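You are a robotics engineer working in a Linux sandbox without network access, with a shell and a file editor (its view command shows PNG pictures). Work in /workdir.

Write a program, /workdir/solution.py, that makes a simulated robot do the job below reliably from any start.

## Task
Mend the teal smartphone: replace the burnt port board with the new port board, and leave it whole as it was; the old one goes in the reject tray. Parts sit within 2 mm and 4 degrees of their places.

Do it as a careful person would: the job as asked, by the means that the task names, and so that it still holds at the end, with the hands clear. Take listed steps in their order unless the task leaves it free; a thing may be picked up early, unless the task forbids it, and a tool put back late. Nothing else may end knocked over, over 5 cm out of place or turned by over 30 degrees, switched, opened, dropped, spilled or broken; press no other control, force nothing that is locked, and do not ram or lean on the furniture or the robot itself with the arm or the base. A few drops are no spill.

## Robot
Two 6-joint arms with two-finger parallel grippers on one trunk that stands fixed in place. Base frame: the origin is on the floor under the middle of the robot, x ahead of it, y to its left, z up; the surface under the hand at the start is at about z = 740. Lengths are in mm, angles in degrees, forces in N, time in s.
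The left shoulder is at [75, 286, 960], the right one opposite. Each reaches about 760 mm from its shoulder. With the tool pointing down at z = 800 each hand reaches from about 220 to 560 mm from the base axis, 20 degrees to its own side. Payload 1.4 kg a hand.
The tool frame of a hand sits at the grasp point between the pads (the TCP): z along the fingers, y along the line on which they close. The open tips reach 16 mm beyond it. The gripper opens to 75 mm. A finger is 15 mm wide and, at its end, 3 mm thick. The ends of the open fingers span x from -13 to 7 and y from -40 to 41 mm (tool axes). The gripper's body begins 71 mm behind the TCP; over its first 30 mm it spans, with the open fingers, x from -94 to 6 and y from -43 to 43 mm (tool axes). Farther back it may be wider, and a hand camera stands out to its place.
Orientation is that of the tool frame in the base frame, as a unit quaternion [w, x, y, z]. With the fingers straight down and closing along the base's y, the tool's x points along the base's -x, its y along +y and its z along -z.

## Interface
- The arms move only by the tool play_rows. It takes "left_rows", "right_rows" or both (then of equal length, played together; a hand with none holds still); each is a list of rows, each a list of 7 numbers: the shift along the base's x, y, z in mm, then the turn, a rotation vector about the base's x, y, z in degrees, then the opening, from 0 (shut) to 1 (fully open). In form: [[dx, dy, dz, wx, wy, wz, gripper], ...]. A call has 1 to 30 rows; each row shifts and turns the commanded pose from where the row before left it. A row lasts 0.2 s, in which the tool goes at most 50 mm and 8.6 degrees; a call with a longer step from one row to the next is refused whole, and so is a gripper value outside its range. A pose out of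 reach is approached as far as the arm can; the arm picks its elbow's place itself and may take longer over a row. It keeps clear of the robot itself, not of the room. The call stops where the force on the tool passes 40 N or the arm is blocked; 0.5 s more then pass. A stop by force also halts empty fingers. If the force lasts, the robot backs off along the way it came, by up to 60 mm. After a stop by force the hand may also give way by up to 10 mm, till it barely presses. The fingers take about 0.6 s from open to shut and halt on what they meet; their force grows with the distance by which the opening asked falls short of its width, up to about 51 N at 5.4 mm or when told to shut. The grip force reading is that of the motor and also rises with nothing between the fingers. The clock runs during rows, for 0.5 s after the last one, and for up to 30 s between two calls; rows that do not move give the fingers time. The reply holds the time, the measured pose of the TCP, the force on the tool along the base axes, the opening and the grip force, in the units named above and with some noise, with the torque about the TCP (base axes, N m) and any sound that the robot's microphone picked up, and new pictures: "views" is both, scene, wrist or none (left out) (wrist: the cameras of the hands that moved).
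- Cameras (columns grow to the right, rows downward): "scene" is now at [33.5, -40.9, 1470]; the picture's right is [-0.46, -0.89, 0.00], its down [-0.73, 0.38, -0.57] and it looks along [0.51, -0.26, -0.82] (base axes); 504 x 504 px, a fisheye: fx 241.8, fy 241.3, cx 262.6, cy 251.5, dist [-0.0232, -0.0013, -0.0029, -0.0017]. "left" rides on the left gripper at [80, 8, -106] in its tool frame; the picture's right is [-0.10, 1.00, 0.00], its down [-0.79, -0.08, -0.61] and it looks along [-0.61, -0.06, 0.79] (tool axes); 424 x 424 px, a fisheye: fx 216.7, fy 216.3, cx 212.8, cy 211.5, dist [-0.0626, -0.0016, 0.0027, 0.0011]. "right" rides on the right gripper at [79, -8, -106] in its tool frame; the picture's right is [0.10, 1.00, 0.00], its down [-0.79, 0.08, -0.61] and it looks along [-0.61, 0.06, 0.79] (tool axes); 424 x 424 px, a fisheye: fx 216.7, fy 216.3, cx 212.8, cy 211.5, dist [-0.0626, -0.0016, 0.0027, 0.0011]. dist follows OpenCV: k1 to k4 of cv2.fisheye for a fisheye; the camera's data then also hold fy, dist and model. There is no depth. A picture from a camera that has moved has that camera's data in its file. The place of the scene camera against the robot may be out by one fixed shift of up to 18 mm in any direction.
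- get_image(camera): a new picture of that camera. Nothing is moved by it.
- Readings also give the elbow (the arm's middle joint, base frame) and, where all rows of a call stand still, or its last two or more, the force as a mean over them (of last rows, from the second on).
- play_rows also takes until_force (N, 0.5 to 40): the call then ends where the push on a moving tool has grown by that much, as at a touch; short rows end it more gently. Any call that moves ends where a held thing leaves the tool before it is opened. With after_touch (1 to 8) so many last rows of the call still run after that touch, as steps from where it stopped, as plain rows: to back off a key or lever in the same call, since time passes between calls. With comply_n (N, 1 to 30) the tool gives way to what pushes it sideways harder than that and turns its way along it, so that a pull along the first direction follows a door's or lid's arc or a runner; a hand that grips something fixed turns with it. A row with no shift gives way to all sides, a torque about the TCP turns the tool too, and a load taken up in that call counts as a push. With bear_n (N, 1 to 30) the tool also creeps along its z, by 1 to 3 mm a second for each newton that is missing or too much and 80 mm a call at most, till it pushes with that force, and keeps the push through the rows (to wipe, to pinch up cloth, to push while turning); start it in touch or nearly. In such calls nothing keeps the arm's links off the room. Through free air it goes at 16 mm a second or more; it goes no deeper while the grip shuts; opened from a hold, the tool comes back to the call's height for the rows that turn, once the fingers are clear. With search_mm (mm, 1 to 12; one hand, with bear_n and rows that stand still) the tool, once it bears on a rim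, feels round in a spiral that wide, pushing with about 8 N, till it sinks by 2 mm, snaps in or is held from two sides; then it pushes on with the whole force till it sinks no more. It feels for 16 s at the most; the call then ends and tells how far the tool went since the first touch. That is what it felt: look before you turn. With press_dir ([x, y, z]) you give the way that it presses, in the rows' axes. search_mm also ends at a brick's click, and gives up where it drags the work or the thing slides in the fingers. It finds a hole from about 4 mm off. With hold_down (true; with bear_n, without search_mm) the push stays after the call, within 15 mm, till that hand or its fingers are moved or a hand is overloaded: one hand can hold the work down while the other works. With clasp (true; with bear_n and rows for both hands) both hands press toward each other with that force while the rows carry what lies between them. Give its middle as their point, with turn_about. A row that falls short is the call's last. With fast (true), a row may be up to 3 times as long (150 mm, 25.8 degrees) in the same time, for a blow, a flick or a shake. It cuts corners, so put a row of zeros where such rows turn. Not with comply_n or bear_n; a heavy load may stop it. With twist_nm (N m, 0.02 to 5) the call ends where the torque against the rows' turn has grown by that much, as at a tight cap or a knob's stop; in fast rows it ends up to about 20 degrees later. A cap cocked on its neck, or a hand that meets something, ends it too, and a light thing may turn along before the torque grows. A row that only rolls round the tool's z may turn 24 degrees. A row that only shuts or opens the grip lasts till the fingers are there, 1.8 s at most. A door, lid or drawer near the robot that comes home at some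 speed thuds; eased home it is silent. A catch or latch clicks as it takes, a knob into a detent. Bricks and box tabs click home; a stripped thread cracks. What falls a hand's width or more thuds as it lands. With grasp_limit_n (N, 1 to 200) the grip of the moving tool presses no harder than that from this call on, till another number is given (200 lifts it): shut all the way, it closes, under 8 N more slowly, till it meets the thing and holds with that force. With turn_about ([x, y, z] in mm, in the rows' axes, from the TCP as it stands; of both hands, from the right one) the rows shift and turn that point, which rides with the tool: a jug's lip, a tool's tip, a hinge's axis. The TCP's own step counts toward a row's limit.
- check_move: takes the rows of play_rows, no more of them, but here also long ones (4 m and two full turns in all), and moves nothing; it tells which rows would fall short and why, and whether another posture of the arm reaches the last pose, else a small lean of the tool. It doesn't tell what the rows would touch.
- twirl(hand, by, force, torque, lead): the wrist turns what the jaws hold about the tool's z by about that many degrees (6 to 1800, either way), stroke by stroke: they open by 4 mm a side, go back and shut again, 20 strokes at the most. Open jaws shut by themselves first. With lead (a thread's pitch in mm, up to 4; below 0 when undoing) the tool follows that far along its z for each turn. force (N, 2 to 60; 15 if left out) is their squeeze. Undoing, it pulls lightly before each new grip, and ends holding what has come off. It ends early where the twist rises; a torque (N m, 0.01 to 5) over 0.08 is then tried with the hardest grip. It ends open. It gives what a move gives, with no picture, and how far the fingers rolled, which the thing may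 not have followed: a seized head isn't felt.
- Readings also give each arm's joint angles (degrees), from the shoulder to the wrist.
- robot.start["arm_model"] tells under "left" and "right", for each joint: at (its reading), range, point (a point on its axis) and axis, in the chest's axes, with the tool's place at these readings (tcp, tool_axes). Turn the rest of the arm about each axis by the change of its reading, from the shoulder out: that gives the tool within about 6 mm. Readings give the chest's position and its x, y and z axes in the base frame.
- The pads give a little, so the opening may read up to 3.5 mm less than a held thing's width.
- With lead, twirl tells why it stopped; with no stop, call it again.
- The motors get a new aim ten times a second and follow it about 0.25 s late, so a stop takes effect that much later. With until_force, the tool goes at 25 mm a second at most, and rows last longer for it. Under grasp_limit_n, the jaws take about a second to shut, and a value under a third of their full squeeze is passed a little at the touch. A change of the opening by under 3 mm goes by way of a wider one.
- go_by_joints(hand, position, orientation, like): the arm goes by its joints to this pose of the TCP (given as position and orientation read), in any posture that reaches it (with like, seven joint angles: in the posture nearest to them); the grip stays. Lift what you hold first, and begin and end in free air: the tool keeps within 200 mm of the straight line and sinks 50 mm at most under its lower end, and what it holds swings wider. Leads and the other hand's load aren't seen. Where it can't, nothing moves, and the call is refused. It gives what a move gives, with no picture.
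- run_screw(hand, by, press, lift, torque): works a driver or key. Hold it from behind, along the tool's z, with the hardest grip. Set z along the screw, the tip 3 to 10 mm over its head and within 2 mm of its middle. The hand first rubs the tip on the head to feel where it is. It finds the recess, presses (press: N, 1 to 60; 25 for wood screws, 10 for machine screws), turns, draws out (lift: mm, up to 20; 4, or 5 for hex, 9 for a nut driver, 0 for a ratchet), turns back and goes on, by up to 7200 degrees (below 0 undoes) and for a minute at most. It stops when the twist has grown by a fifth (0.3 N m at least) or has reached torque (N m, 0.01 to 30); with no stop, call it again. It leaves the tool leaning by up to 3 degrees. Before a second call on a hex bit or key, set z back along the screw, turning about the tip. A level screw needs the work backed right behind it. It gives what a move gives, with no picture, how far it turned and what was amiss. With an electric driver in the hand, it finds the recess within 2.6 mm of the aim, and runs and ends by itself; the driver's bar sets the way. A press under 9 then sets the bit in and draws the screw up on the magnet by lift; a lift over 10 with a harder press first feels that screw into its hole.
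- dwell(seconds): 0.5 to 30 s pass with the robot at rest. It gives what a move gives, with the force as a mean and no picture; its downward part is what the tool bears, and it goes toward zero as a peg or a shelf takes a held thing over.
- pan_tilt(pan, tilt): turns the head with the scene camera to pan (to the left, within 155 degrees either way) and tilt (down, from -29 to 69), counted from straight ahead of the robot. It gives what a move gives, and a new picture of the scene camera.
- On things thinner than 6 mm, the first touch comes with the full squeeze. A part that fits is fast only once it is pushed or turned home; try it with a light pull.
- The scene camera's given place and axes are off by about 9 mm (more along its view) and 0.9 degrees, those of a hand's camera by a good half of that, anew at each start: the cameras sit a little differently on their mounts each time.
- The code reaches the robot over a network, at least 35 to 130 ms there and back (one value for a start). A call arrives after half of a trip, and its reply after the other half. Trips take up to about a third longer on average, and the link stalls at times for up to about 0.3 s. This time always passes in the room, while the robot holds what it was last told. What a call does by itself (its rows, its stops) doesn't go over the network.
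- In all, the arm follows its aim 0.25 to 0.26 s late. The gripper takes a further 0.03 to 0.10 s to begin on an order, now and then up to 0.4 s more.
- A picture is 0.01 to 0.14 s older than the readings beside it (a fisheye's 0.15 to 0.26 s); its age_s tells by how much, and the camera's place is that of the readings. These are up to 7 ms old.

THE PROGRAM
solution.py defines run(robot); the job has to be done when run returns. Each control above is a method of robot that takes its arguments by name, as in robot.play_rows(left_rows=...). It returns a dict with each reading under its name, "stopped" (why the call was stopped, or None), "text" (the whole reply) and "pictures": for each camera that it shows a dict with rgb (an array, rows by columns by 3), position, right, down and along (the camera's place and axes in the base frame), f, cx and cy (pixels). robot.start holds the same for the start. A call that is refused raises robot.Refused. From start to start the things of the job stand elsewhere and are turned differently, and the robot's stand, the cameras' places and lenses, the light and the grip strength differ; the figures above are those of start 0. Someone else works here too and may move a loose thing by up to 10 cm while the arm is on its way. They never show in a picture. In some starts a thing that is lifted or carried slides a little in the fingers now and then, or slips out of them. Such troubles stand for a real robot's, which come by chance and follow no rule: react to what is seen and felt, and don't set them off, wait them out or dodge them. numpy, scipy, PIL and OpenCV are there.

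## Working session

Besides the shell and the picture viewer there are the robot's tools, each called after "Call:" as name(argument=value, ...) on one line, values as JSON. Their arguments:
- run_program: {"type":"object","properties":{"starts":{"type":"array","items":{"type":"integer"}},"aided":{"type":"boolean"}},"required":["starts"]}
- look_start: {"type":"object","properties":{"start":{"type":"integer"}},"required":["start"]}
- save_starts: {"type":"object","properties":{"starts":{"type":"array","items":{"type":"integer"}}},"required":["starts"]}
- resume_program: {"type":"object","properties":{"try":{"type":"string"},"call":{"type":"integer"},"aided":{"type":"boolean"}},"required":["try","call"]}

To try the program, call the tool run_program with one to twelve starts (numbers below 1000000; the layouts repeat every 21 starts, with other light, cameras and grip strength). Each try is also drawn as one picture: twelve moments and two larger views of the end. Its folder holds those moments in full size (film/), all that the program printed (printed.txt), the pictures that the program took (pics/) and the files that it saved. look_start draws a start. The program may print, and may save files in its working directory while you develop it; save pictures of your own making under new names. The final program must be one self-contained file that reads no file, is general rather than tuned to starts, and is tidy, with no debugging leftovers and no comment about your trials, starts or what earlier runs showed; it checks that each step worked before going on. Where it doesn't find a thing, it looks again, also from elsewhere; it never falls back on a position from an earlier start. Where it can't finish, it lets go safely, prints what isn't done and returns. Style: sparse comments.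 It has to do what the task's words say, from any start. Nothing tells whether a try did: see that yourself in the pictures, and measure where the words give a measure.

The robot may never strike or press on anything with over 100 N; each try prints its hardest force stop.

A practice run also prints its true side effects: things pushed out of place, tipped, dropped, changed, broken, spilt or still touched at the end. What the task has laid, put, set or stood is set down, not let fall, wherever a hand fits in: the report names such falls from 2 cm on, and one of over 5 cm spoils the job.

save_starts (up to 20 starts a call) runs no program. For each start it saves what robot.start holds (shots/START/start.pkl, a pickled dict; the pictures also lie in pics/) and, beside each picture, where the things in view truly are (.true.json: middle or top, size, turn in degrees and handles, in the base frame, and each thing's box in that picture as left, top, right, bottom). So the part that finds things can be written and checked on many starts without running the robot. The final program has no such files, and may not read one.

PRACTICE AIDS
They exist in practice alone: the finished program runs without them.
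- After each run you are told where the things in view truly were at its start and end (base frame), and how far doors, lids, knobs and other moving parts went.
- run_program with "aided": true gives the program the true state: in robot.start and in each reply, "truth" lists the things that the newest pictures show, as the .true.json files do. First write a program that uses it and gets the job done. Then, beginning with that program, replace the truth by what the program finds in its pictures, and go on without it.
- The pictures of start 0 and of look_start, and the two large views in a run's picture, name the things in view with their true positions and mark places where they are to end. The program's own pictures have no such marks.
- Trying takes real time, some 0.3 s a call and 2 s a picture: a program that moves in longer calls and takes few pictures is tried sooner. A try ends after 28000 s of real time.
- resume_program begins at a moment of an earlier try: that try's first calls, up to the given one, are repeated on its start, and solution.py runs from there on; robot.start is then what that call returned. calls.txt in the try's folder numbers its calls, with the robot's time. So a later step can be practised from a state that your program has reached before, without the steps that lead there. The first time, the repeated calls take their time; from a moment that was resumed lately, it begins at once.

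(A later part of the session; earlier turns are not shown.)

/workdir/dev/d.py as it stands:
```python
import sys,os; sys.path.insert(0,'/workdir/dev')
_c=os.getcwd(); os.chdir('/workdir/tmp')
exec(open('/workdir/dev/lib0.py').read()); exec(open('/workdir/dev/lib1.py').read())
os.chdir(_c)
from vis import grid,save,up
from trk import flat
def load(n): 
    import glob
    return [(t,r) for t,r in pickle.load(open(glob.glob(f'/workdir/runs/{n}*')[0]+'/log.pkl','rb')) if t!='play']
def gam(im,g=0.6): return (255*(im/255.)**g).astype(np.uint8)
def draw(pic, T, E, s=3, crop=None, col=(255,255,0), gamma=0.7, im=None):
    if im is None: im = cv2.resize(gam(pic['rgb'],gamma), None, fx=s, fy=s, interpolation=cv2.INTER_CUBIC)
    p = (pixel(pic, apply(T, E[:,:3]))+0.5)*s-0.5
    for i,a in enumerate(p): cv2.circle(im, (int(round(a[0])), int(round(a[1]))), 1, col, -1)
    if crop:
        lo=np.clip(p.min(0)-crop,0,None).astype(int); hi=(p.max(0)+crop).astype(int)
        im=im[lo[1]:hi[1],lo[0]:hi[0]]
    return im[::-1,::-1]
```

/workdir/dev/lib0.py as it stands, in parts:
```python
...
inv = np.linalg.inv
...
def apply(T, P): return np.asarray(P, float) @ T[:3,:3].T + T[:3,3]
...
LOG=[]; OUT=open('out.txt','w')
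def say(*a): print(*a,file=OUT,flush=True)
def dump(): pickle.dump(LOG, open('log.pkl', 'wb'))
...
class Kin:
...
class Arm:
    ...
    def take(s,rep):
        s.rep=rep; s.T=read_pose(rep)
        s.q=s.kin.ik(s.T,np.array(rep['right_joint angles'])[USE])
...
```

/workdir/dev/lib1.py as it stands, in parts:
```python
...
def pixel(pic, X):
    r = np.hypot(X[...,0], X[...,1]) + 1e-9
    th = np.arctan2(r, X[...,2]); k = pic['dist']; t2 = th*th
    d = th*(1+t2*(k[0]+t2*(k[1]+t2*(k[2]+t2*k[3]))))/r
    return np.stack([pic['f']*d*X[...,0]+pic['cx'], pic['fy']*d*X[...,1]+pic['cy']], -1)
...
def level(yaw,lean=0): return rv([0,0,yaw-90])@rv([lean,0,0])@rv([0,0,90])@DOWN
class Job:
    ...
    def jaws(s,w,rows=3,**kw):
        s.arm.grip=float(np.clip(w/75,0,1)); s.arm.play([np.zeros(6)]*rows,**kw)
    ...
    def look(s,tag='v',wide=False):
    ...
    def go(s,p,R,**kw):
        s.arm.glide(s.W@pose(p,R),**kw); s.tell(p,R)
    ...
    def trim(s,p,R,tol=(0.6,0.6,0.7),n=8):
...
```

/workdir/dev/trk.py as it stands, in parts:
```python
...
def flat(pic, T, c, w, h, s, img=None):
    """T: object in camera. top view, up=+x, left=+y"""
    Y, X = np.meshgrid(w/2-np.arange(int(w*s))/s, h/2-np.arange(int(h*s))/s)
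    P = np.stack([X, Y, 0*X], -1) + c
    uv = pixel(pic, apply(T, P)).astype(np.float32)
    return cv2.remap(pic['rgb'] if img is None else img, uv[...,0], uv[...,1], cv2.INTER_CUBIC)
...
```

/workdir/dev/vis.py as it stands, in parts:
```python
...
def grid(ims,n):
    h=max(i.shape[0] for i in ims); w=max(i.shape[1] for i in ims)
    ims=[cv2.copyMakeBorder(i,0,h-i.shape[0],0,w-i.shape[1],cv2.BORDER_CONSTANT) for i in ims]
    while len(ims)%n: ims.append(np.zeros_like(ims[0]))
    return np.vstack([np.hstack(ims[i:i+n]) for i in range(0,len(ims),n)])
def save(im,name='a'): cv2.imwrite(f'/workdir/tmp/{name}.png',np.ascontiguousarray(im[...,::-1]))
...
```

View /workdir/tmp/a.png

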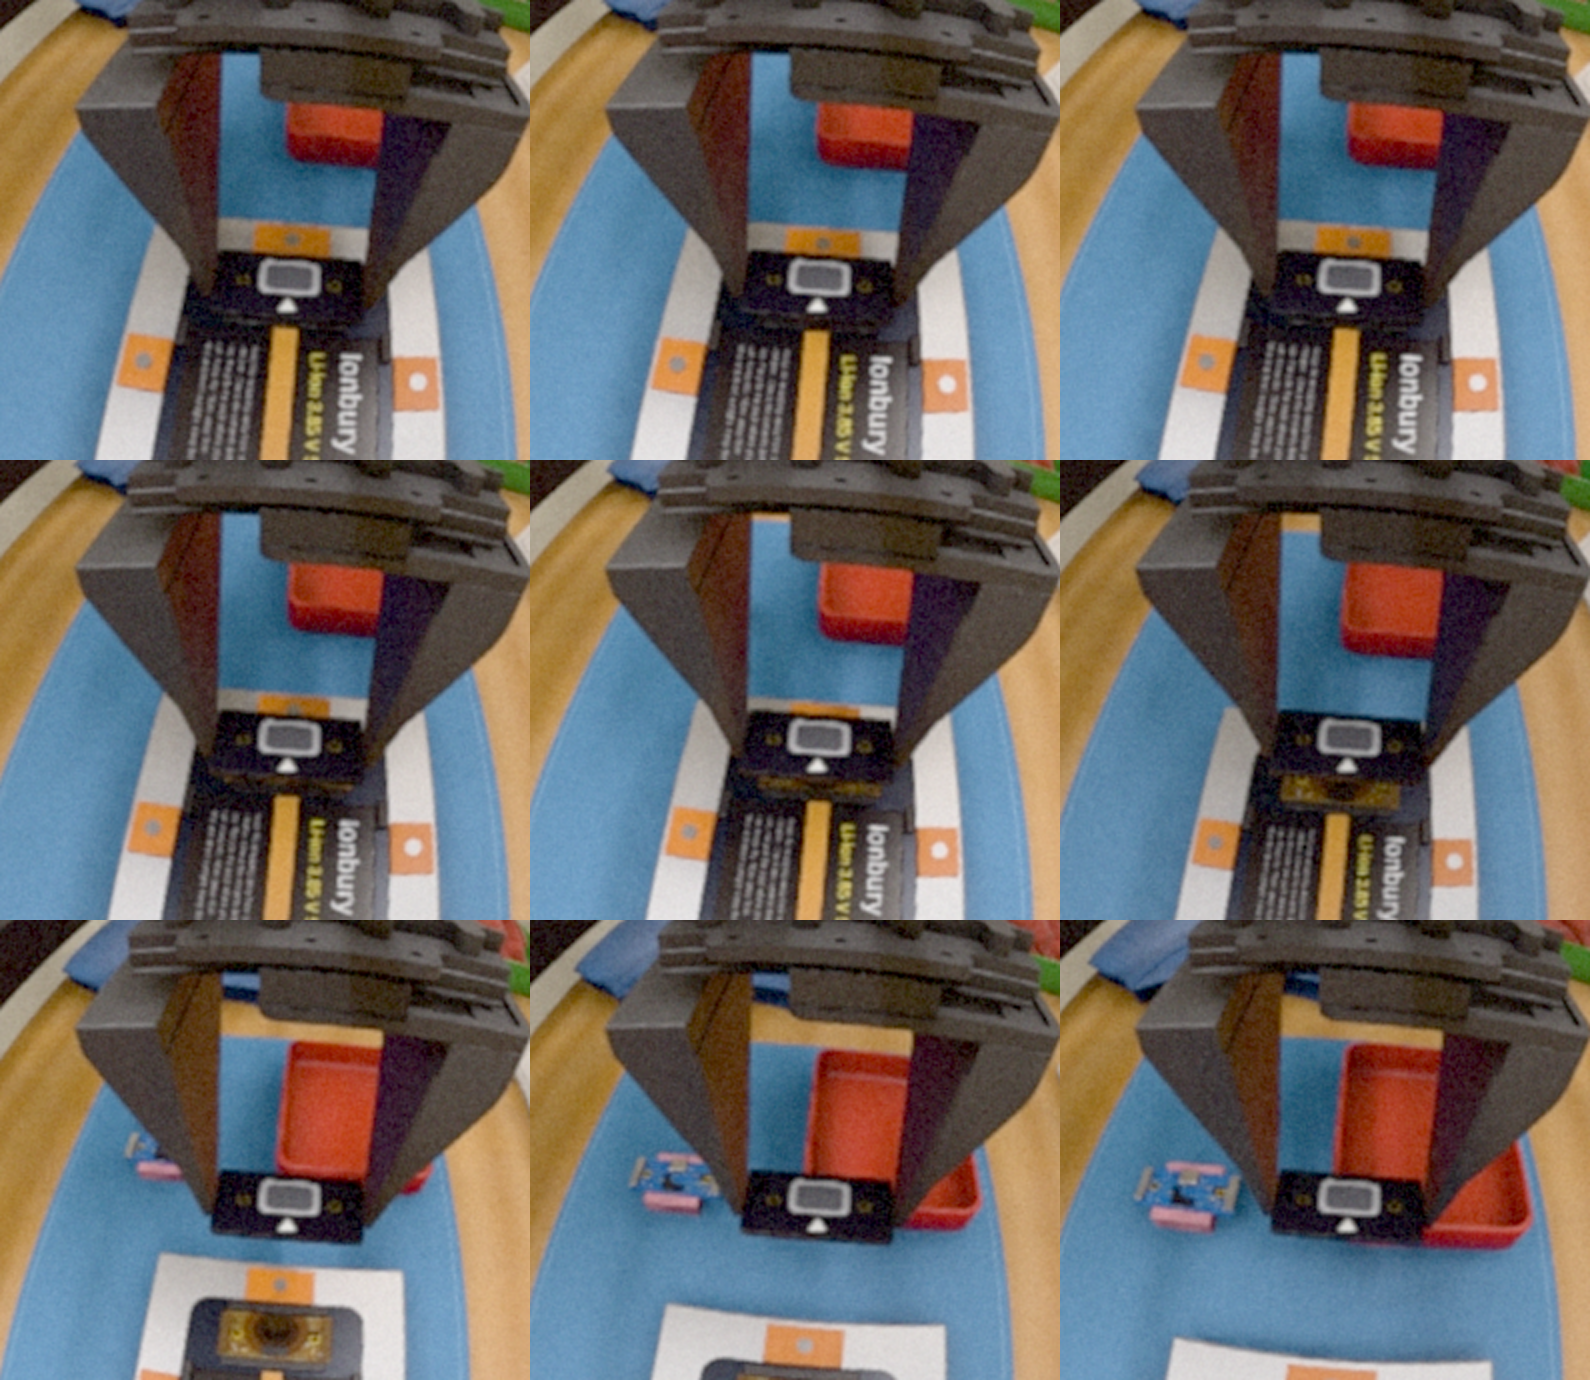

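```bash
cd /workdir; python - <<'EOF'
exec(open('dev/d.py').read())
L=load('008')
V=[r for t,r in L if t in('bay',)]
r=V[0]
def topv(r,c,w,h,s): return np.rot90(flat(r['pic'],r['H'],np.array(c,float),h,w,s),-1)
a=topv(r,[0,60,770],90,60,12)
r=[r for t,r in L if t=='open'][0]
b=topv(r,[0,60,774],90,60,12)
save(grid([gam(a,0.5),gam(b,0.5)],1))
EOF
```

```text
(no output)
```

View /workdir/tmp/a.png

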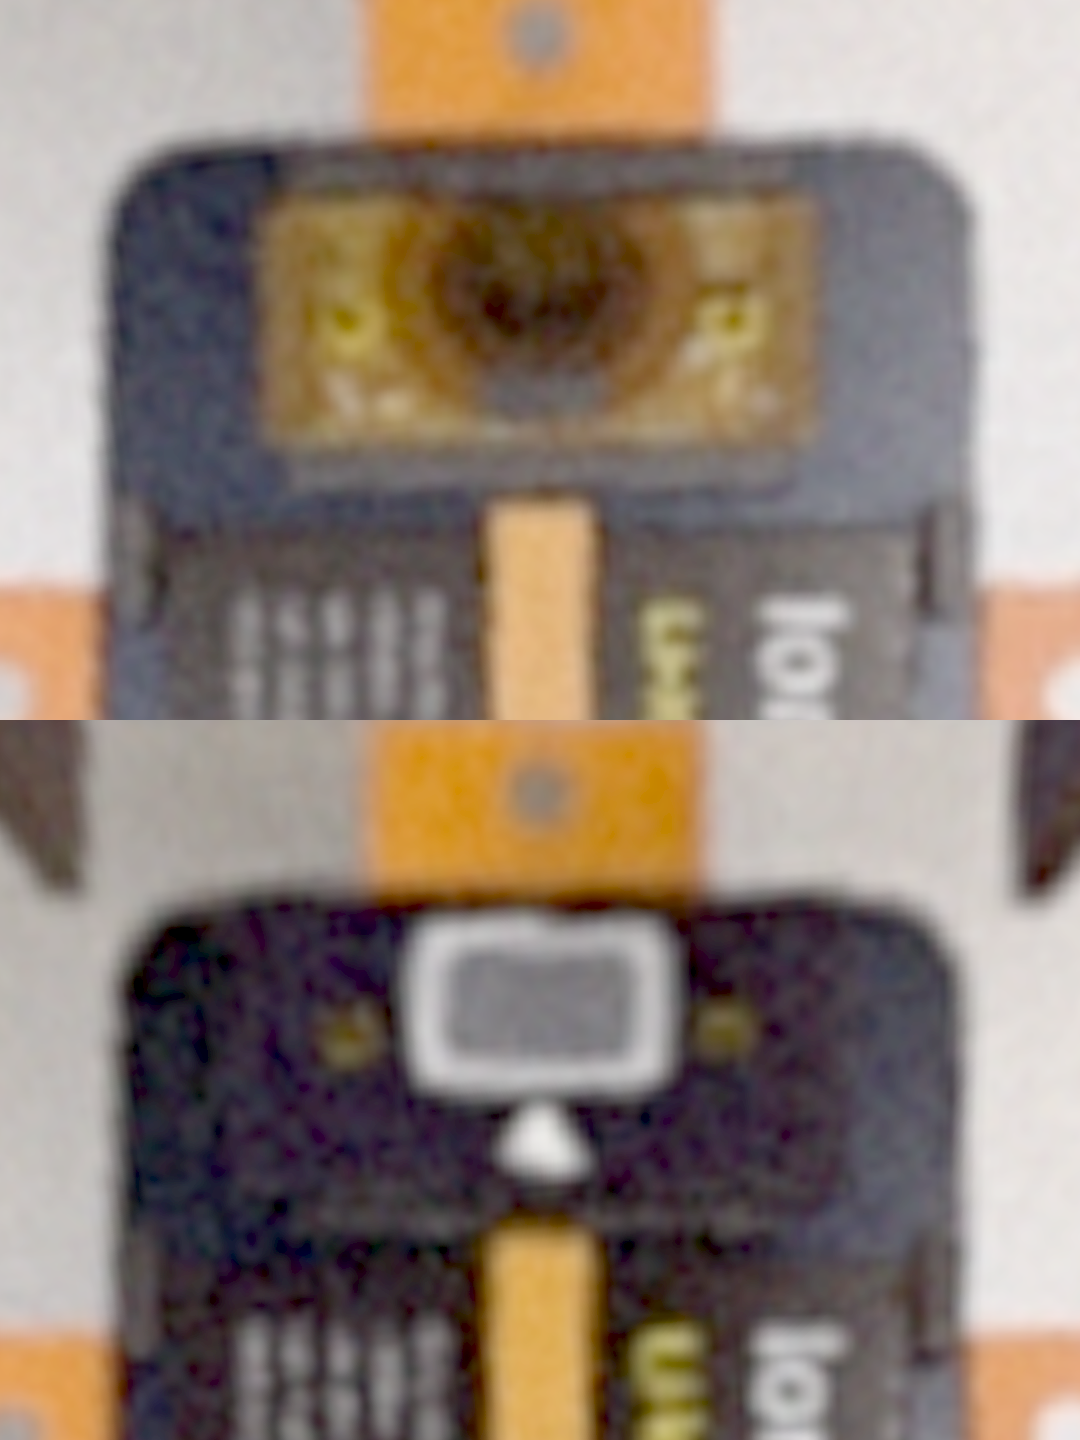

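```bash
cd /workdir; tail -5 runs/008_start5/calls.txt; cat >> dev/lib1.py <<'EOF'
    def keep(s):
        A=s.arm; LOG.append(('state',dict(X=s.X,W=s.W,side=A.side,qc=A.qc,grip=A.grip,kin=A.kin.__dict__,closed=s.closed)))
def revive(robot,st):
    J=Job.__new__(Job); J.robot=robot; A=J.arm=Arm.__new__(Arm); A.robot=robot
    A.kin=Kin.__new__(Kin); A.kin.__dict__.update(st['kin']); A.take(robot.start)
    A.side=st['side']; A.qc=st.get('qc',A.q.copy()); A.grip=st['grip']; J.X=st['X']; J.W=st['W']; J.closed=st['closed']
    return J
def last_state(name): return [r for t,r in pickle.load(open(f'/workdir/runs/{name}/log.pkl','rb')) if t=='state'][-1]
def park(robot): robot.play_rows(left_rows=[list((np.array([280,300,1000])-robot.start['left_position'])/10)+[0,0,0,1]]*10)
EOF
cat > dev/e6.py <<'EOF'
def run(robot):
    r=pickle.load(open('/workdir/runs/008_start5/log.pkl','rb'))[-1][1]
    say(robot.start.keys())
    s0=pickle.load(open('/workdir/shots/5/start.pkl','rb'))
    J=revive(robot,dict(X=r['X'],W=r['W'],side=np.array([1,1,1,-1,0,1.]),grip=0,kin=Kin(s0,'right').__dict__,closed=False)); A=J.arm
    R=level(90)
    try:
        J.go([-50,120,805],R); J.go([-100,60,805],R,still=2); J.look('sp')
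        J.go([-100,60,764],R,step=8); J.trim([-100,60,764],R,n=2); J.look('sp'); J.jaws(62); J.go([-100,60,800],R,still=2); J.look('sp')
        J.go([0,63.5,805],R,still=2); J.look('old'); A.grip=56/75
        J.go([0,63.5,790],R,step=5); J.trim([0,63.5,787],R,n=3); J.look('old'); J.trim([0,63.5,784],R,n=3); J.look('old')
        J.jaws(0,4,grasp_limit_n=25); J.look('grip')
        for z in (789,796,806):
            J.go([0,63.5,z],R,step=2,still=2); J.look('lift')
        J.go([0,105,812],R,still=2); J.look('bay')
        J.go([0,130,805],level(90,25),still=2); J.look('bay')
        J.go([0,150,790],level(90,35),still=2); J.look('bay')
        J.go([0,130,810],level(90,25),still=2)
        J.go([50,105,810],level(130,25),still=2); J.look('bay')
        J.go([0,63.5,806],R,still=2); J.look('lift')
    finally: J.keep(); dump()
EOF
cat dev/lib0.py dev/lib1.py dev/e6.py > solution.py
```

```text
64 67.9 s get_image
65 69.3 s play_rows
66 69.4 s get_image
67 70.8 s play_rows
68 70.9 s get_image
```

Call:
resume_program(try="008_start5", call=67)

```text
start 5: the program ran to its end; ended at 108 s after 38 calls; force stops 0; side effects: ph burnt is still touched; picture: runs/009_start5/film.png
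truly, at the start (base frame, mm): new port board middle [335.0, 50.0, 759.0], turned -90.0 degrees; back cover middle [405.0, -115.0, 782.0], turned -90.0 degrees; scrap top [440.0, 90.0, 752.0], turned -90.0 degrees; phone holder middle [405.0, -115.0, 761.0], turned -90.0 degrees; blue job board middle [385.0, -115.0, 772.0], turned -90.0 degrees; reject tray middle [440.0, 90.0, 759.0], turned -90.0 degrees; folded blue t-shirt middle [301.0, 399.0, 769.0], turned -179.0 degrees; folded blue t-shirt middle [305.0, 393.0, 749.0], turned 179.0 degrees; blue t-shirt middle [512.0, -545.0, 796.0], its own corners (two of the hem, then the upper outer ends) [[449.0, -605.0, 745.0], [497.0, -598.0, 745.0], [631.0, -550.0, 745.0], [512.0, -640.0, 745.0]], the middle of its top edge [579.0, -540.0, 815.0], 11% lying open; phone repair leaflet middle [691.0, -18.0, 873.0], turned -90.0 degrees; wash tub middle [521.0, -545.0, 762.0], turned 90.0 degrees
truly, at the end (base frame, mm): new port board middle [335.0, 50.0, 759.0], turned -90.0 degrees; speaker box middle [304.0, -55.0, 750.0], turned -90.0 degrees; back cover middle [375.0, -316.0, 762.0], turned -90.0 degrees; burnt port board middle [404.0, -53.0, 788.0], turned -90.0 degrees; scrap top [440.0, 90.0, 752.0], turned -90.0 degrees; phone holder middle [405.0, -115.0, 761.0], turned -90.0 degrees; blue job board middle [385.0, -115.0, 772.0], turned -90.0 degrees; reject tray middle [440.0, 90.0, 759.0], turned -90.0 degrees; folded blue t-shirt middle [301.0, 399.0, 769.0], turned -179.0 degrees; folded blue t-shirt middle [305.0, 393.0, 749.0], turned 179.0 degrees; phone repair leaflet middle [691.0, -18.0, 873.0], turned -90.0 degrees; red t-shirt middle [600.0, 449.0, 788.0], its own corners (two of the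 hem, then the upper outer ends) [[714.0, 400.0, 746.0], [594.0, 406.0, 746.0], [616.0, 357.0, 746.0], [697.0, 487.0, 777.0]], the middle of its top edge [652.0, 464.0, 824.0], 12% lying open; wash tub middle [602.0, 458.0, 762.0], turned 90.0 degrees
```

```bash
cd /workdir; cat $(ls -d runs/*|tail -1)/out.txt
```

```text
dict_keys(['stopped', 'text', 'clock', 'left_position', 'left_orientation', 'left_ft_force', 'left_mean force', 'left_wrist_torque', 'left_width', 'left_gripper_force', 'left_joint angles', 'left_elbow', 'right_position', 'right_orientation', 'right_ft_force', 'right_mean force', 'right_wrist_torque', 'right_width', 'right_gripper_force', 'right_joint angles', 'right_elbow', "right joints allow a turn about the tool's z of", 'chest position', 'chest axes', 'head pan, tilt', 'pictures', 'arm_model'])
go [-50 120 805] [ 2.17  3.01  1.88 -0.12 -0.02  0.17] [4.4, 3.2, -0.3] 51.5 22.9 72.2
go [-100   60  805] [-1.5  -2.82 -1.67  0.13 -0.11 -0.15] [2.1, 1.9, -0.9] 51.5 23.1 74.0
look sp 0.99 [ 1.04 -0.56 -1.17  0.22  0.42 -0.24]
  at [-103.05   57.44  803.51]
go [-100   60  764] [-0.3  -0.76  1.4  -0.42 -0.2  -0.07] [0.8, 1.2, 3.0] 51.5 22.9 75.8
go [-100   60  764] [-0.2  -0.77  1.11 -0.18  0.04 -0.07] [-0.8, 0.6, 3.0] 51.5 23.2 76.8
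go [-100   60  764] [-0.4  -0.57  1.   -0.18  0.04 -0.07] [-1.0, -1.2, 4.8] 51.5 23.3 77.8
look sp 0.91 [ 0.08 -1.06 -0.54 -0.1   0.18 -0.13]
  at [-100.62   60.26  765.3 ]
go [-100   60  800] [ 1.62  1.4  -3.87  0.16  0.11 -0.09] [-0.9, 0.2, -1.6] 62.5 0.0 81.1
look sp 0.97 [ 0.28 -0.21  0.55 -0.   -0.06 -0.02]
  at [-98.65  61.55 795.67]
go [  0.   63.5 805. ] [-0.16 -1.11  3.63  0.16 -0.32  0.1 ] [-4.2, -3.1, -0.4] 62.5 0.1 82.9
look old 1.0 [1.32 0.17 1.29 0.04 0.25 0.18]
  at [ -1.43  62.2  807.28]
go [  0.   63.5 790. ] [ 1.22  1.46 -0.12 -0.12 -0.    0.24] [-3.9, -2.9, 0.8] 56.5 0.0 84.6
go [  0.   63.5 787. ] [ 1.67  1.52  0.48  0.05 -0.16  0.08] [1.3, 1.4, 0.7] 56.5 0.1 85.6
go [  0.   63.5 787. ] [-0.57 -0.44 -1.62 -0.19  0.08  0.07] [-0.8, -0.7, 0.5] 56.5 0.0 86.5
go [  0.   63.5 787. ] [-0.17  0.26 -1.83  0.05 -0.   -0.  ] [1.0, 1.2, 0.2] 56.5 0.1 87.5
look old 0.99 [ 0.16  0.56  0.04  0.32 -0.1  -0.06]
  at [ -0.35  63.28 784.78]
go [  0.   63.5 784. ] [-0.25 -0.22  0.69 -0.27  0.09  0.04] [-0.1, -0.5, 0.1] 56.5 0.0 88.6
look old 0.98 [ 0.2   0.03 -0.04 -0.04  0.3  -0.01]
  at [ -0.55  63.24 784.76]
look grip 1.0 [-0.55  0.28  0.16 -0.01 -0.46  0.05]
  at [ -0.19  63.52 782.9 ]
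go [  0.   63.5 789. ] [ 0.68 -0.87  2.25 -0.22  0.24 -0.08] [1.3, 0.7, -2.0] 45.5 21.9 92.5
look lift 1.0 [ 0.5  -0.85  0.66 -0.19  0.11 -0.08]
  at [  0.04  63.39 790.77]
go [  0.   63.5 796. ] [-1.34 -0.62 -0.94 -0.11  0.21  0.01] [0.1, 0.3, -2.4] 45.5 21.8 94.2
look lift 0.98 [-0.55  0.27 -0.07 -0.01 -0.19  0.03]
  at [ -0.67  62.61 795.15]
go [  0.   63.5 806. ] [ 0.25  1.05 -0.07  0.3  -0.01 -0.17] [1.4, 0.7, -2.0] 45.5 22.1 96.4
look lift 0.96 [-0.17  0.76 -0.23  0.07 -0.03  0.11]
  at [  0.57  63.83 806.1 ]
go [  0 105 812] [-1.04 -0.05  3.55  0.31 -0.22  0.04] [-3.1, -3.5, -0.1] 45.5 21.7 97.9
look bay 1.0 [-1.39  1.04 -0.97 -0.4   0.02  0.12]
  at [  0.53 103.61 817.29]
go [  0 130 805] [ 0.27 -0.83 -3.33 -0.51 -0.07 -0.08] [3.9, 3.4, -0.5] 45.5 21.4 100.0
look bay 0.97 [ 2.88 -0.38  0.91  0.47  0.22  0.26]
  at [ -2.12 129.77 799.66]
go [  0 150 790] [ 1.57 -0.46 -0.15 -0.22 -0.18  0.01] [4.2, 2.7, -0.5] 45.5 21.8 101.4
look bay 0.94 [ 0.33 -0.46  0.14  0.26 -0.07  0.08]
  at [  1.5  150.08 789.01]
go [  0 130 810] [-1.13  0.31  1.24  0.36  0.29 -0.07] [0.1, -0.9, -2.7] 45.5 21.7 102.9
go [ 50 105 810] [ 2.13  0.79  1.4   0.1  -0.85  0.03] [-6.6, -2.8, 1.4] 45.5 21.9 105.3
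look bay 0.89 [-0.29 -0.48  0.5  -0.5   0.27 -0.41]
  at [ 51.46 106.29 812.02]
go [  0.   63.5 806. ] [-3.09 -0.7  -3.95 -0.41  1.22 -0.03] [2.2, 1.1, -0.5] 45.5 22.0 107.9
look lift 0.99 [-2.29  1.01 -0.38 -0.02 -0.05  0.11]
  at [ -0.66  61.79 802.53]
```

```bash
cd /workdir; python - <<'EOF'
exec(open('dev/d.py').read())
L=load('009')
V=[r for t,r in L if t in('bay',)]
def virt(r,c,half,n=700):
    cam=inv(r['H'])[:3,3]; d=np.array(c,float)-cam; d/=np.linalg.norm(d)
    u=np.cross(d,[0,0,1]) if abs(d[2])<0.97 else np.array([1.,0,0]); u/=np.linalg.norm(u); v=np.cross(d,u)
    X,Y=np.meshgrid(np.linspace(-half,half,n),np.linspace(-half,half,n)[n//6:-n//6])
    P=np.array(c)+X[...,None]*u+Y[...,None]*v
    uv=pixel(r['pic'],apply(r['H'],P)).astype(np.float32); print(cam)
    return gam(cv2.remap(r['pic']['rgb'],uv[...,0],uv[...,1],cv2.INTER_CUBIC),0.6)
save(grid([virt(r,[0,60,769],45) for r in V]+[virt(r,[0,63,780],45) for t,r in L if t=='lift'][2:],2))
EOF
```

```text
[ -1.4   24.47 928.93]
[ -4.55  12.92 870.85]
[ -0.13  22.2  837.74]
[125.69  14.85 881.74]
[ -1.05 -14.29 903.44]
[ -1.28 -14.93 907.92]
[ -1.15 -14.37 918.41]
[  0.27 -15.18 915.68]
```

View /workdir/tmp/a.png

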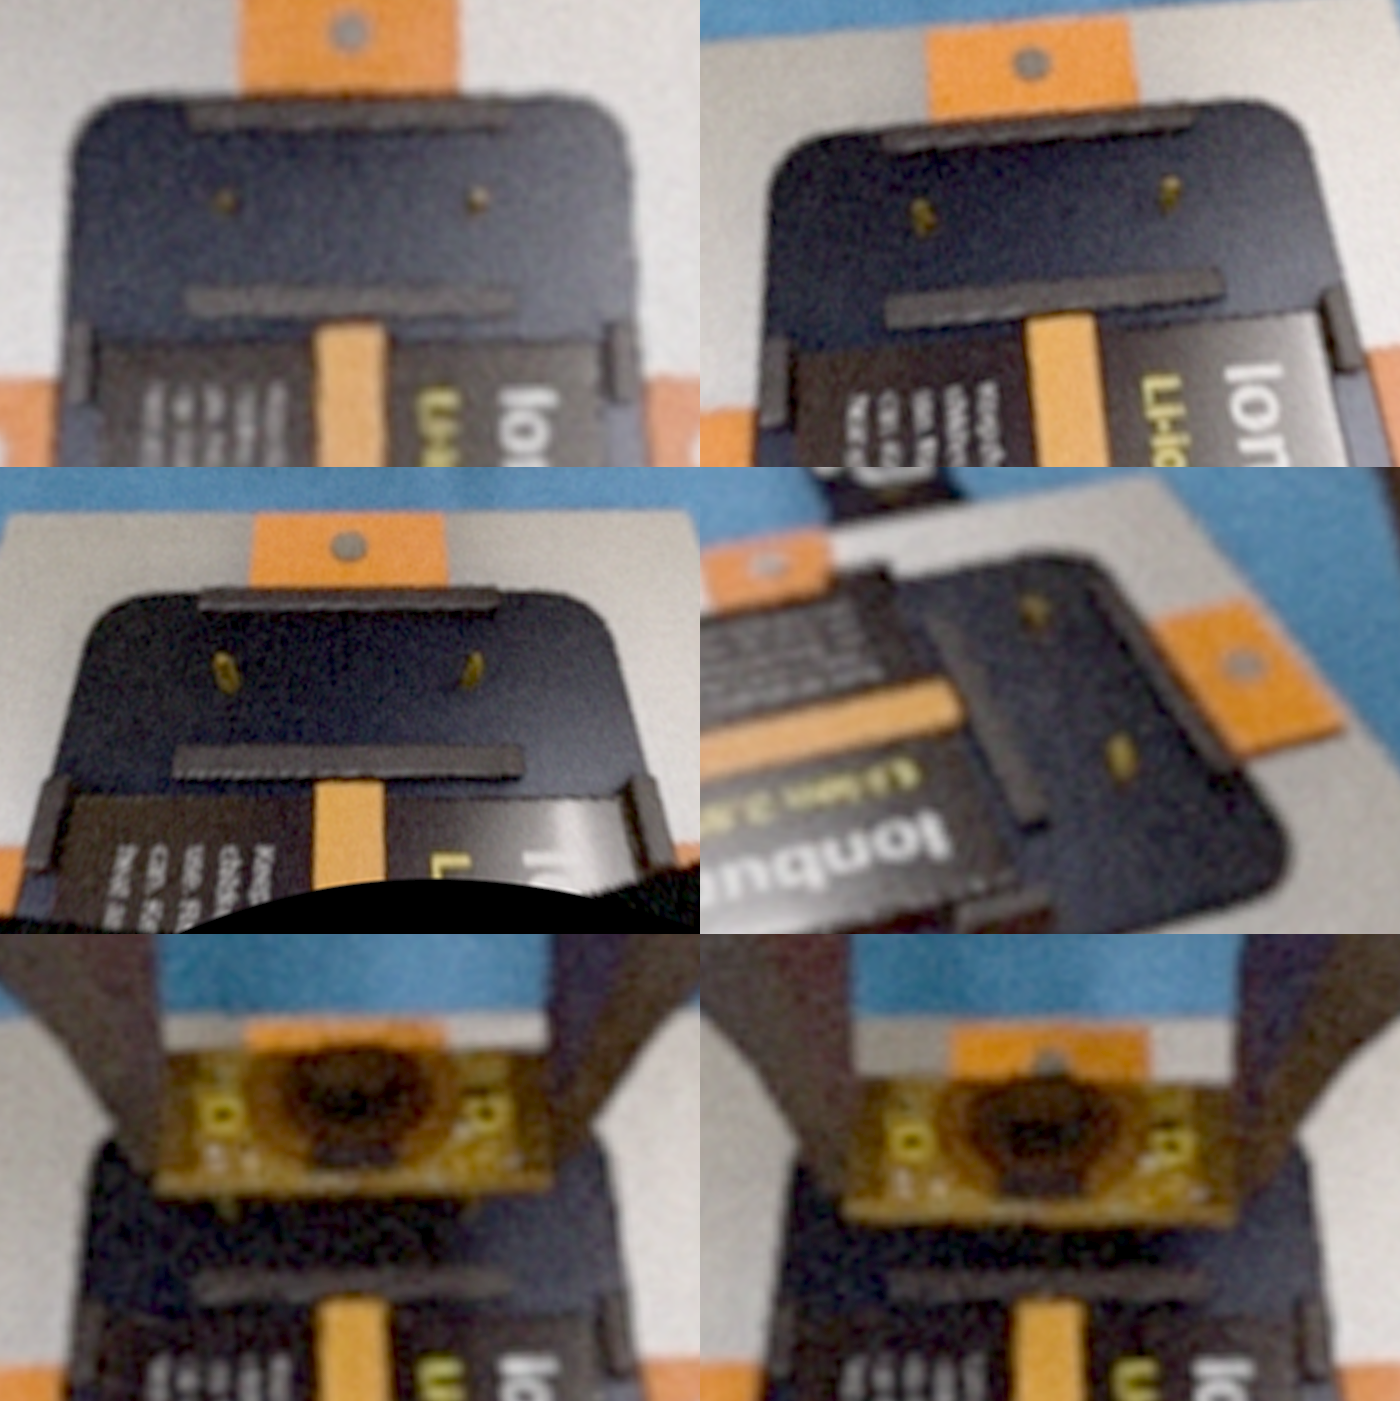

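```bash
cd /workdir; tail -2 runs/009_start5/calls.txt; cat > dev/e7.py <<'EOF'
def run(robot):
    J=revive(robot,last_state('009_start5')); A=J.arm
    R=level(90)
    try:
        for dx,dy in ((0,0),(1.5,0),(0,1.5),(-2.5,0),(0,-2.5),(4,0)):
            say('OFFSET',dx,dy)
            p=np.array([dx,63.5+dy,0])
            J.go(p+[0,0,806],R,step=8)
            J.go(p+[0,0,796],R,step=3); J.trim(p+[0,0,795],R,tol=(0.6,0.6,3),n=4)
            for z in (792,789,786,783,780,780):
                J.go(p+[0,0,z],R,step=1.5)
            J.look('in')
        J.go([0,63.5,806],R,step=8)
    finally: J.keep(); dump()
EOF
cat dev/lib0.py dev/lib1.py dev/e7.py > solution.py
```

```text
104 107.9 s play_rows
105 108.0 s get_image
```

Call:
resume_program(try="009_start5", call=104)

```text
start 5: the program ran to its end; ended at 195 s after 72 calls; force stops 0; side effects: ph burnt is still touched; picture: runs/010_start5/film.png
truly, at the start (base frame, mm): new port board middle [335.0, 50.0, 759.0], turned -90.0 degrees; back cover middle [405.0, -115.0, 782.0], turned -90.0 degrees; scrap top [440.0, 90.0, 752.0], turned -90.0 degrees; phone holder middle [405.0, -115.0, 761.0], turned -90.0 degrees; blue job board middle [385.0, -115.0, 772.0], turned -90.0 degrees; reject tray middle [440.0, 90.0, 759.0], turned -90.0 degrees; folded blue t-shirt middle [301.0, 399.0, 769.0], turned -179.0 degrees; folded blue t-shirt middle [305.0, 393.0, 749.0], turned 179.0 degrees; blue t-shirt middle [512.0, -545.0, 796.0], its own corners (two of the hem, then the upper outer ends) [[449.0, -605.0, 745.0], [497.0, -598.0, 745.0], [631.0, -550.0, 745.0], [512.0, -640.0, 745.0]], the middle of its top edge [579.0, -540.0, 815.0], 11% lying open; phone repair leaflet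 middle [691.0, -18.0, 873.0], turned -90.0 degrees; wash tub middle [521.0, -545.0, 762.0], turned 90.0 degrees
truly, at the end (base frame, mm): new port board middle [335.0, 50.0, 759.0], turned -90.0 degrees; speaker box middle [304.0, -55.0, 750.0], turned -90.0 degrees; back cover middle [375.0, -316.0, 762.0], turned -90.0 degrees; burnt port board middle [410.0, -53.0, 775.0], turned -90.0 degrees; scrap top [440.0, 90.0, 752.0], turned -90.0 degrees; phone holder middle [405.0, -115.0, 761.0], turned -90.0 degrees; blue job board middle [385.0, -115.0, 772.0], turned -90.0 degrees; reject tray middle [440.0, 90.0, 759.0], turned -90.0 degrees; folded blue t-shirt middle [301.0, 399.0, 769.0], turned -179.0 degrees; folded blue t-shirt middle [305.0, 393.0, 749.0], turned 179.0 degrees; phone repair leaflet middle [691.0, -18.0, 873.0], turned -90.0 degrees; red t-shirt middle [600.0, 449.0, 788.0], its own corners (two of the hem, then the upper outer ends) [[714.0, 400.0, 746.0], [594.0, 406.0, 746.0], [616.0, 357.0, 746.0], [697.0, 487.0, 777.0]], the middle of its top edge [652.0, 464.0, 824.0], 12% lying open; wash tub middle [602.0, 458.0, 762.0], turned 90.0 degrees
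```

```bash
cd /workdir; cat $(ls -d runs/*|tail -1)/out.txt | cut -c1-110
```

```text
OFFSET 0 0
go [  0.   63.5 806. ] [ 1.16  2.06 -0.5   0.5  -0.43  0.05] [4.6, 2.3, -0.5] 45.5 22.0 108.9
go [  0.   63.5 796. ] [ 0.09 -0.26  3.82  0.02 -0.28 -0.2 ] [0.1, 0.0, 1.6] 45.5 21.9 110.5
go [  0.   63.5 795. ] [-2.73 -2.92 -3.   -0.71  0.61 -0.3 ] [-2.7, -2.2, -0.1] 45.5 21.7 111.5
go [  0.   63.5 795. ] [-0.29  0.23 -0.9  -0.23  0.13 -0.12] [-2.8, -2.1, 0.1] 45.5 22.0 112.4
go [  0.   63.5 792. ] [ 0.93  0.12  1.22  0.02 -0.11 -0.12] [0.2, 0.7, 0.8] 45.5 21.8 113.6
go [  0.   63.5 789. ] [-0.17  0.33 -0.11  0.17 -0.11  0.37] [0.6, -0.5, 1.2] 45.5 21.8 115.0
go [  0.   63.5 786. ] [ 0.09  0.97 -0.21 -0.15  0.05  0.04] [-3.6, -3.4, 0.5] 45.5 22.0 116.2
go [  0.   63.5 783. ] [ 1.24 -0.57  0.74 -0.06 -0.03 -0.28] [1.2, 0.7, 2.2] 45.5 21.4 117.3
go [  0.   63.5 780. ] [ 0.15  0.82  3.09  0.1  -0.03  0.04] [-1.2, -1.0, 3.4] 45.5 21.3 118.7
go [  0.   63.5 780. ] [ 0.66  0.11  2.81  0.1  -0.03  0.04] [-1.0, -1.5, 4.1] 45.5 22.4 120.1
look in 1.0 [ 0.91 -0.44 -1.48  0.3   0.04 -0.  ]
  at [ -0.29  64.15 783.93]
OFFSET 1.5 0
go [  1.5  63.5 806. ] [-0.22 -0.67 -6.89 -0.13  0.18  0.36] [0.2, 1.3, -1.2] 45.5 22.0 121.6
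go [  1.5  63.5 796. ] [-1.22 -0.89 -1.51 -0.04  0.09 -0.45] [0.9, 1.2, 0.4] 45.5 22.2 122.7
go [  1.5  63.5 795. ] [-1.32 -0.78 -0.32 -0.04  0.09 -0.45] [-4.0, -2.6, 0.2] 45.5 21.4 123.7
go [  1.5  63.5 795. ] [ 0.64  0.66  1.29  0.2  -0.15 -0.12] [-4.0, -3.2, -0.8] 45.5 22.1 124.7
go [  1.5  63.5 795. ] [ 0.74  0.76  1.29  0.2  -0.15 -0.12] [-1.3, -1.7, 0.6] 45.5 21.9 125.7
go [  1.5  63.5 795. ] [ 0.35  0.65  0.58  0.2  -0.15  0.12] [0.8, 0.0, 1.4] 45.5 21.9 126.6
go [  1.5  63.5 792. ] [-0.26 -0.65 -0.2  -0.13  0.17  0.04] [1.2, 0.2, 1.6] 45.5 22.2 128.0
go [  1.5  63.5 789. ] [-1.09 -0.73 -0.12 -0.12  0.17 -0.13] [-0.8, -0.7, 1.6] 45.5 21.4 129.2
go [  1.5  63.5 786. ] [-0.74 -0.28  0.58 -0.21  0.25  0.03] [-1.0, 0.5, 1.5] 45.5 21.6 130.6
go [  1.5  63.5 783. ] [-0.39 -0.63  1.39 -0.29  0.33 -0.13] [-3.5, -3.4, 2.7] 45.5 21.7 131.9
go [  1.5  63.5 780. ] [-0.89  0.26  4.06 -0.29  0.01  0.12] [2.9, 2.0, 4.6] 45.5 22.2 133.3
go [  1.5  63.5 780. ] [-0.17 -0.76  3.5  -0.12  0.17 -0.13] [0.7, 2.4, 7.7] 45.5 22.0 134.7
look in 0.99 [ 0.61 -0.89 -0.31  0.   -0.19 -0.26]
  at [  0.46  63.65 783.76]
OFFSET 0 1.5
go [  0.  65. 806.] [  1.52   0.95 -10.47   0.44  -0.53  -0.17] [1.1, 0.4, -0.9] 45.5 21.7 136.1
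go [  0.  65. 796.] [ 2.42  3.66  3.78  0.52 -0.44  0.15] [-3.4, -2.6, 1.0] 45.5 22.3 137.1
go [  0.  65. 795.] [-0.49 -0.97 -3.46  0.27 -0.2   0.31] [1.2, 0.5, 0.6] 45.5 21.7 138.1
go [  0.  65. 795.] [-0.67 -0.76  0.73  0.03  0.2   0.14] [-4.2, -2.5, -0.7] 45.5 21.5 139.1
go [  0.  65. 795.] [-0.18  0.54  0.71 -0.05 -0.04  0.3 ] [-2.8, -2.8, -0.8] 45.5 21.9 140.0
go [  0.  65. 792.] [ 1.21 -0.95 -0.43  0.28 -0.2  -0.18] [3.1, 3.0, 0.6] 45.5 21.8 141.4
go [  0.  65. 789.] [-1.14  0.55 -0.51 -0.13  0.04 -0.02] [-2.4, -3.3, 1.0] 45.5 21.8 142.6
go [  0.  65. 786.] [-0.49 -1.29  0.55 -0.13  0.36  0.13] [-2.7, -1.5, 0.7] 45.5 22.3 143.8
go [  0.  65. 783.] [-0.77  0.65  1.49 -0.05 -0.04  0.14] [-1.4, -1.4, 2.7] 45.5 22.3 145.1
go [  0.  65. 780.] [ 0.35 -1.24  4.26 -0.05  0.12 -0.19] [-5.1, -2.8, 4.2] 45.5 21.4 146.7
go [  0.  65. 780.] [-0.86  0.74  4.09 -0.13  0.04 -0.02] [-0.9, -0.4, 6.0] 45.5 22.2 148.1
look in 0.99 [-0.86  1.71  0.49 -0.05 -0.14  0.32]
  at [  0.41  64.02 783.72]
OFFSET -2.5 0
go [ -2.5  63.5 806. ] [  1.92   0.09 -10.79  -0.16  -0.23   0.14] [-3.5, -3.9, -1.1] 45.5 21.6 149.6
go [ -2.5  63.5 796. ] [-0.4   0.21  0.27  0.    0.1   0.14] [4.1, 2.4, -1.2] 45.5 22.4 150.6
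go [ -2.5  63.5 792. ] [ 0.77  0.71 -0.02  0.49 -0.23 -0.18] [0.8, -0.3, 1.6] 45.5 21.9 152.0
go [ -2.5  63.5 789. ] [ 0.1  -0.22  1.69  0.09 -0.15 -0.18] [-2.1, -2.1, 1.2] 45.5 21.6 153.3
go [ -2.5  63.5 786. ] [ 0.5   0.27  4.38  0.08 -0.15  0.14] [-1.6, -1.1, 3.7] 45.5 22.0 154.9
go [ -2.5  63.5 783. ] [ 0.21  0.36  6.78  0.   -0.23  0.14] [-0.3, 0.3, 7.0] 45.5 21.5 156.7
go [ -2.5  63.5 780. ] [ 0.43 -0.17  8.79 -0.07 -0.15 -0.34] [-5.3, -5.1, 10.7] 45.5 22.2 159.1
go [ -2.5  63.5 780. ] [ 0.34  0.32  8.38 -0.32 -0.39  0.06] [-3.9, -2.9, 12.8] 45.5 21.9 161.1
look in 0.97 [-0.24 -0.02 -1.52 -0.03  0.01  0.08]
  at [ -1.86  63.87 789.93]
OFFSET 0 -2.5
go [  0.  61. 806.] [  0.11   1.22 -14.29   0.12   0.01   0.06] [-4.0, -1.3, 1.2] 45.5 21.6 162.5
go [  0.  61. 796.] [ 1.61 -0.18 -4.04  0.44  0.17  0.22] [-1.4, -0.7, -0.5] 45.5 22.1 163.7
go [  0.  61. 795.] [ 0.9   0.83 -2.67  0.36  0.09  0.22] [1.9, 2.2, -1.1] 45.5 22.1 164.7
go [  0.  61. 795.] [ 1.2   0.33 -2.75  0.36  0.09  0.06] [2.0, 1.8, -0.5] 45.5 22.3 165.7
go [  0.  61. 795.] [-0.    0.94 -2.49  0.28  0.17  0.06] [1.8, 0.8, 0.2] 45.5 21.8 166.6
go [  0.  61. 795.] [-0.    0.64 -2.38  0.28  0.17 -0.1 ] [0.9, 0.3, -1.7] 45.5 21.7 167.6
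go [  0.  61. 792.] [-0.3   1.23  0.4   0.11  0.01  0.22] [2.4, 2.2, -0.1] 45.5 22.1 168.6
go [  0.  61. 789.] [ 0.31 -0.01 -2.86  0.77 -0.32 -0.09] [1.1, 1.5, 1.2] 45.5 22.0 169.9
go [  0.  61. 786.] [-0.41  0.71  1.21  0.04  0.25 -0.11] [-3.3, -2.0, -0.2] 45.5 21.9 170.9
go [  0.  61. 783.] [ 0.62  0.87  2.52  0.04 -0.08 -0.1 ] [1.2, 2.6, 3.3] 45.5 22.0 172.3
go [  0.  61. 780.] [ 0.52  0.96  5.02 -0.21 -0.16  0.06] [-0.4, -0.5, 5.1] 45.5 22.1 173.9
go [  0.  61. 780.] [ 1.23  0.35  4.74 -0.05 -0.32 -0.02] [0.0, 3.0, 7.4] 45.5 22.0 175.4
look in 1.0 [ 1.23 -2.32  1.26 -0.08 -0.01 -0.22]
  at [ -0.22  63.62 783.49]
OFFSET 4 0
go [  4.   63.5 806. ] [ -4.26  -5.17 -12.79  -0.54   1.55   0.1 ] [-1.9, 0.2, -0.6] 45.5 21.7 176.9
go [  4.   63.5 796. ] [ 2.05 -0.34  1.61 -0.37 -0.39 -0.04] [-1.0, -1.0, -1.3] 45.5 22.0 178.3
go [  4.   63.5 795. ] [ 2.28  1.01 -0.01 -0.04 -0.71  0.13] [3.5, 2.4, -0.9] 45.5 21.5 179.3
go [  4.   63.5 795. ] [-1.27 -1.25 -1.93 -0.45 -0.15 -0.37] [3.3, 1.5, -0.4] 45.5 22.1 180.2
go [  4.   63.5 795. ] [-2.47 -2.56 -1.72 -0.78  0.18 -0.05] [-0.7, -1.0, -1.2] 45.5 21.8 181.2
go [  4.   63.5 795. ] [ 2.4   2.41  4.76  0.2  -0.47 -0.04] [2.9, 1.9, -1.3] 45.5 21.4 182.2
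go [  4.   63.5 792. ] [-0.93 -1.01 -1.43 -0.21 -0.06  0.12] [-1.1, -0.3, 2.3] 45.5 21.8 184.2
go [  4.   63.5 789. ] [ 1.07 -0.9   1.61 -0.05  0.1  -0.04] [-4.0, -2.3, 0.4] 45.5 22.1 185.3
go [  4.   63.5 786. ] [-0.54  1.29  4.23 -0.05  0.1  -0.04] [-0.2, -0.3, 4.2] 45.5 22.2 186.9
go [  4.   63.5 783. ] [ 0.88 -0.52  6.79 -0.12 -0.15 -0.2 ] [1.4, 1.7, 7.6] 45.5 22.0 188.7
go [  4.   63.5 780. ] [-0.22  0.67  9.35  0.04 -0.31 -0.04] [0.1, -0.5, 11.6] 45.5 22.3 190.9
go [  4.   63.5 780. ] [ 0.39 -0.15  8.58  0.04 -0.31 -0.04] [1.0, 0.9, 14.5] 45.5 22.0 193.1
look in 0.99 [-0.77  1.33 -1.3   0.23  0.36  0.08]
  at [  5.11  62.13 789.7 ]
go [  0.   63.5 806. ] [  4.26   0.27 -14.66  -0.03  -0.83   0.05] [0.4, 0.1, 3.8] 45.5 21.6 194.5
```

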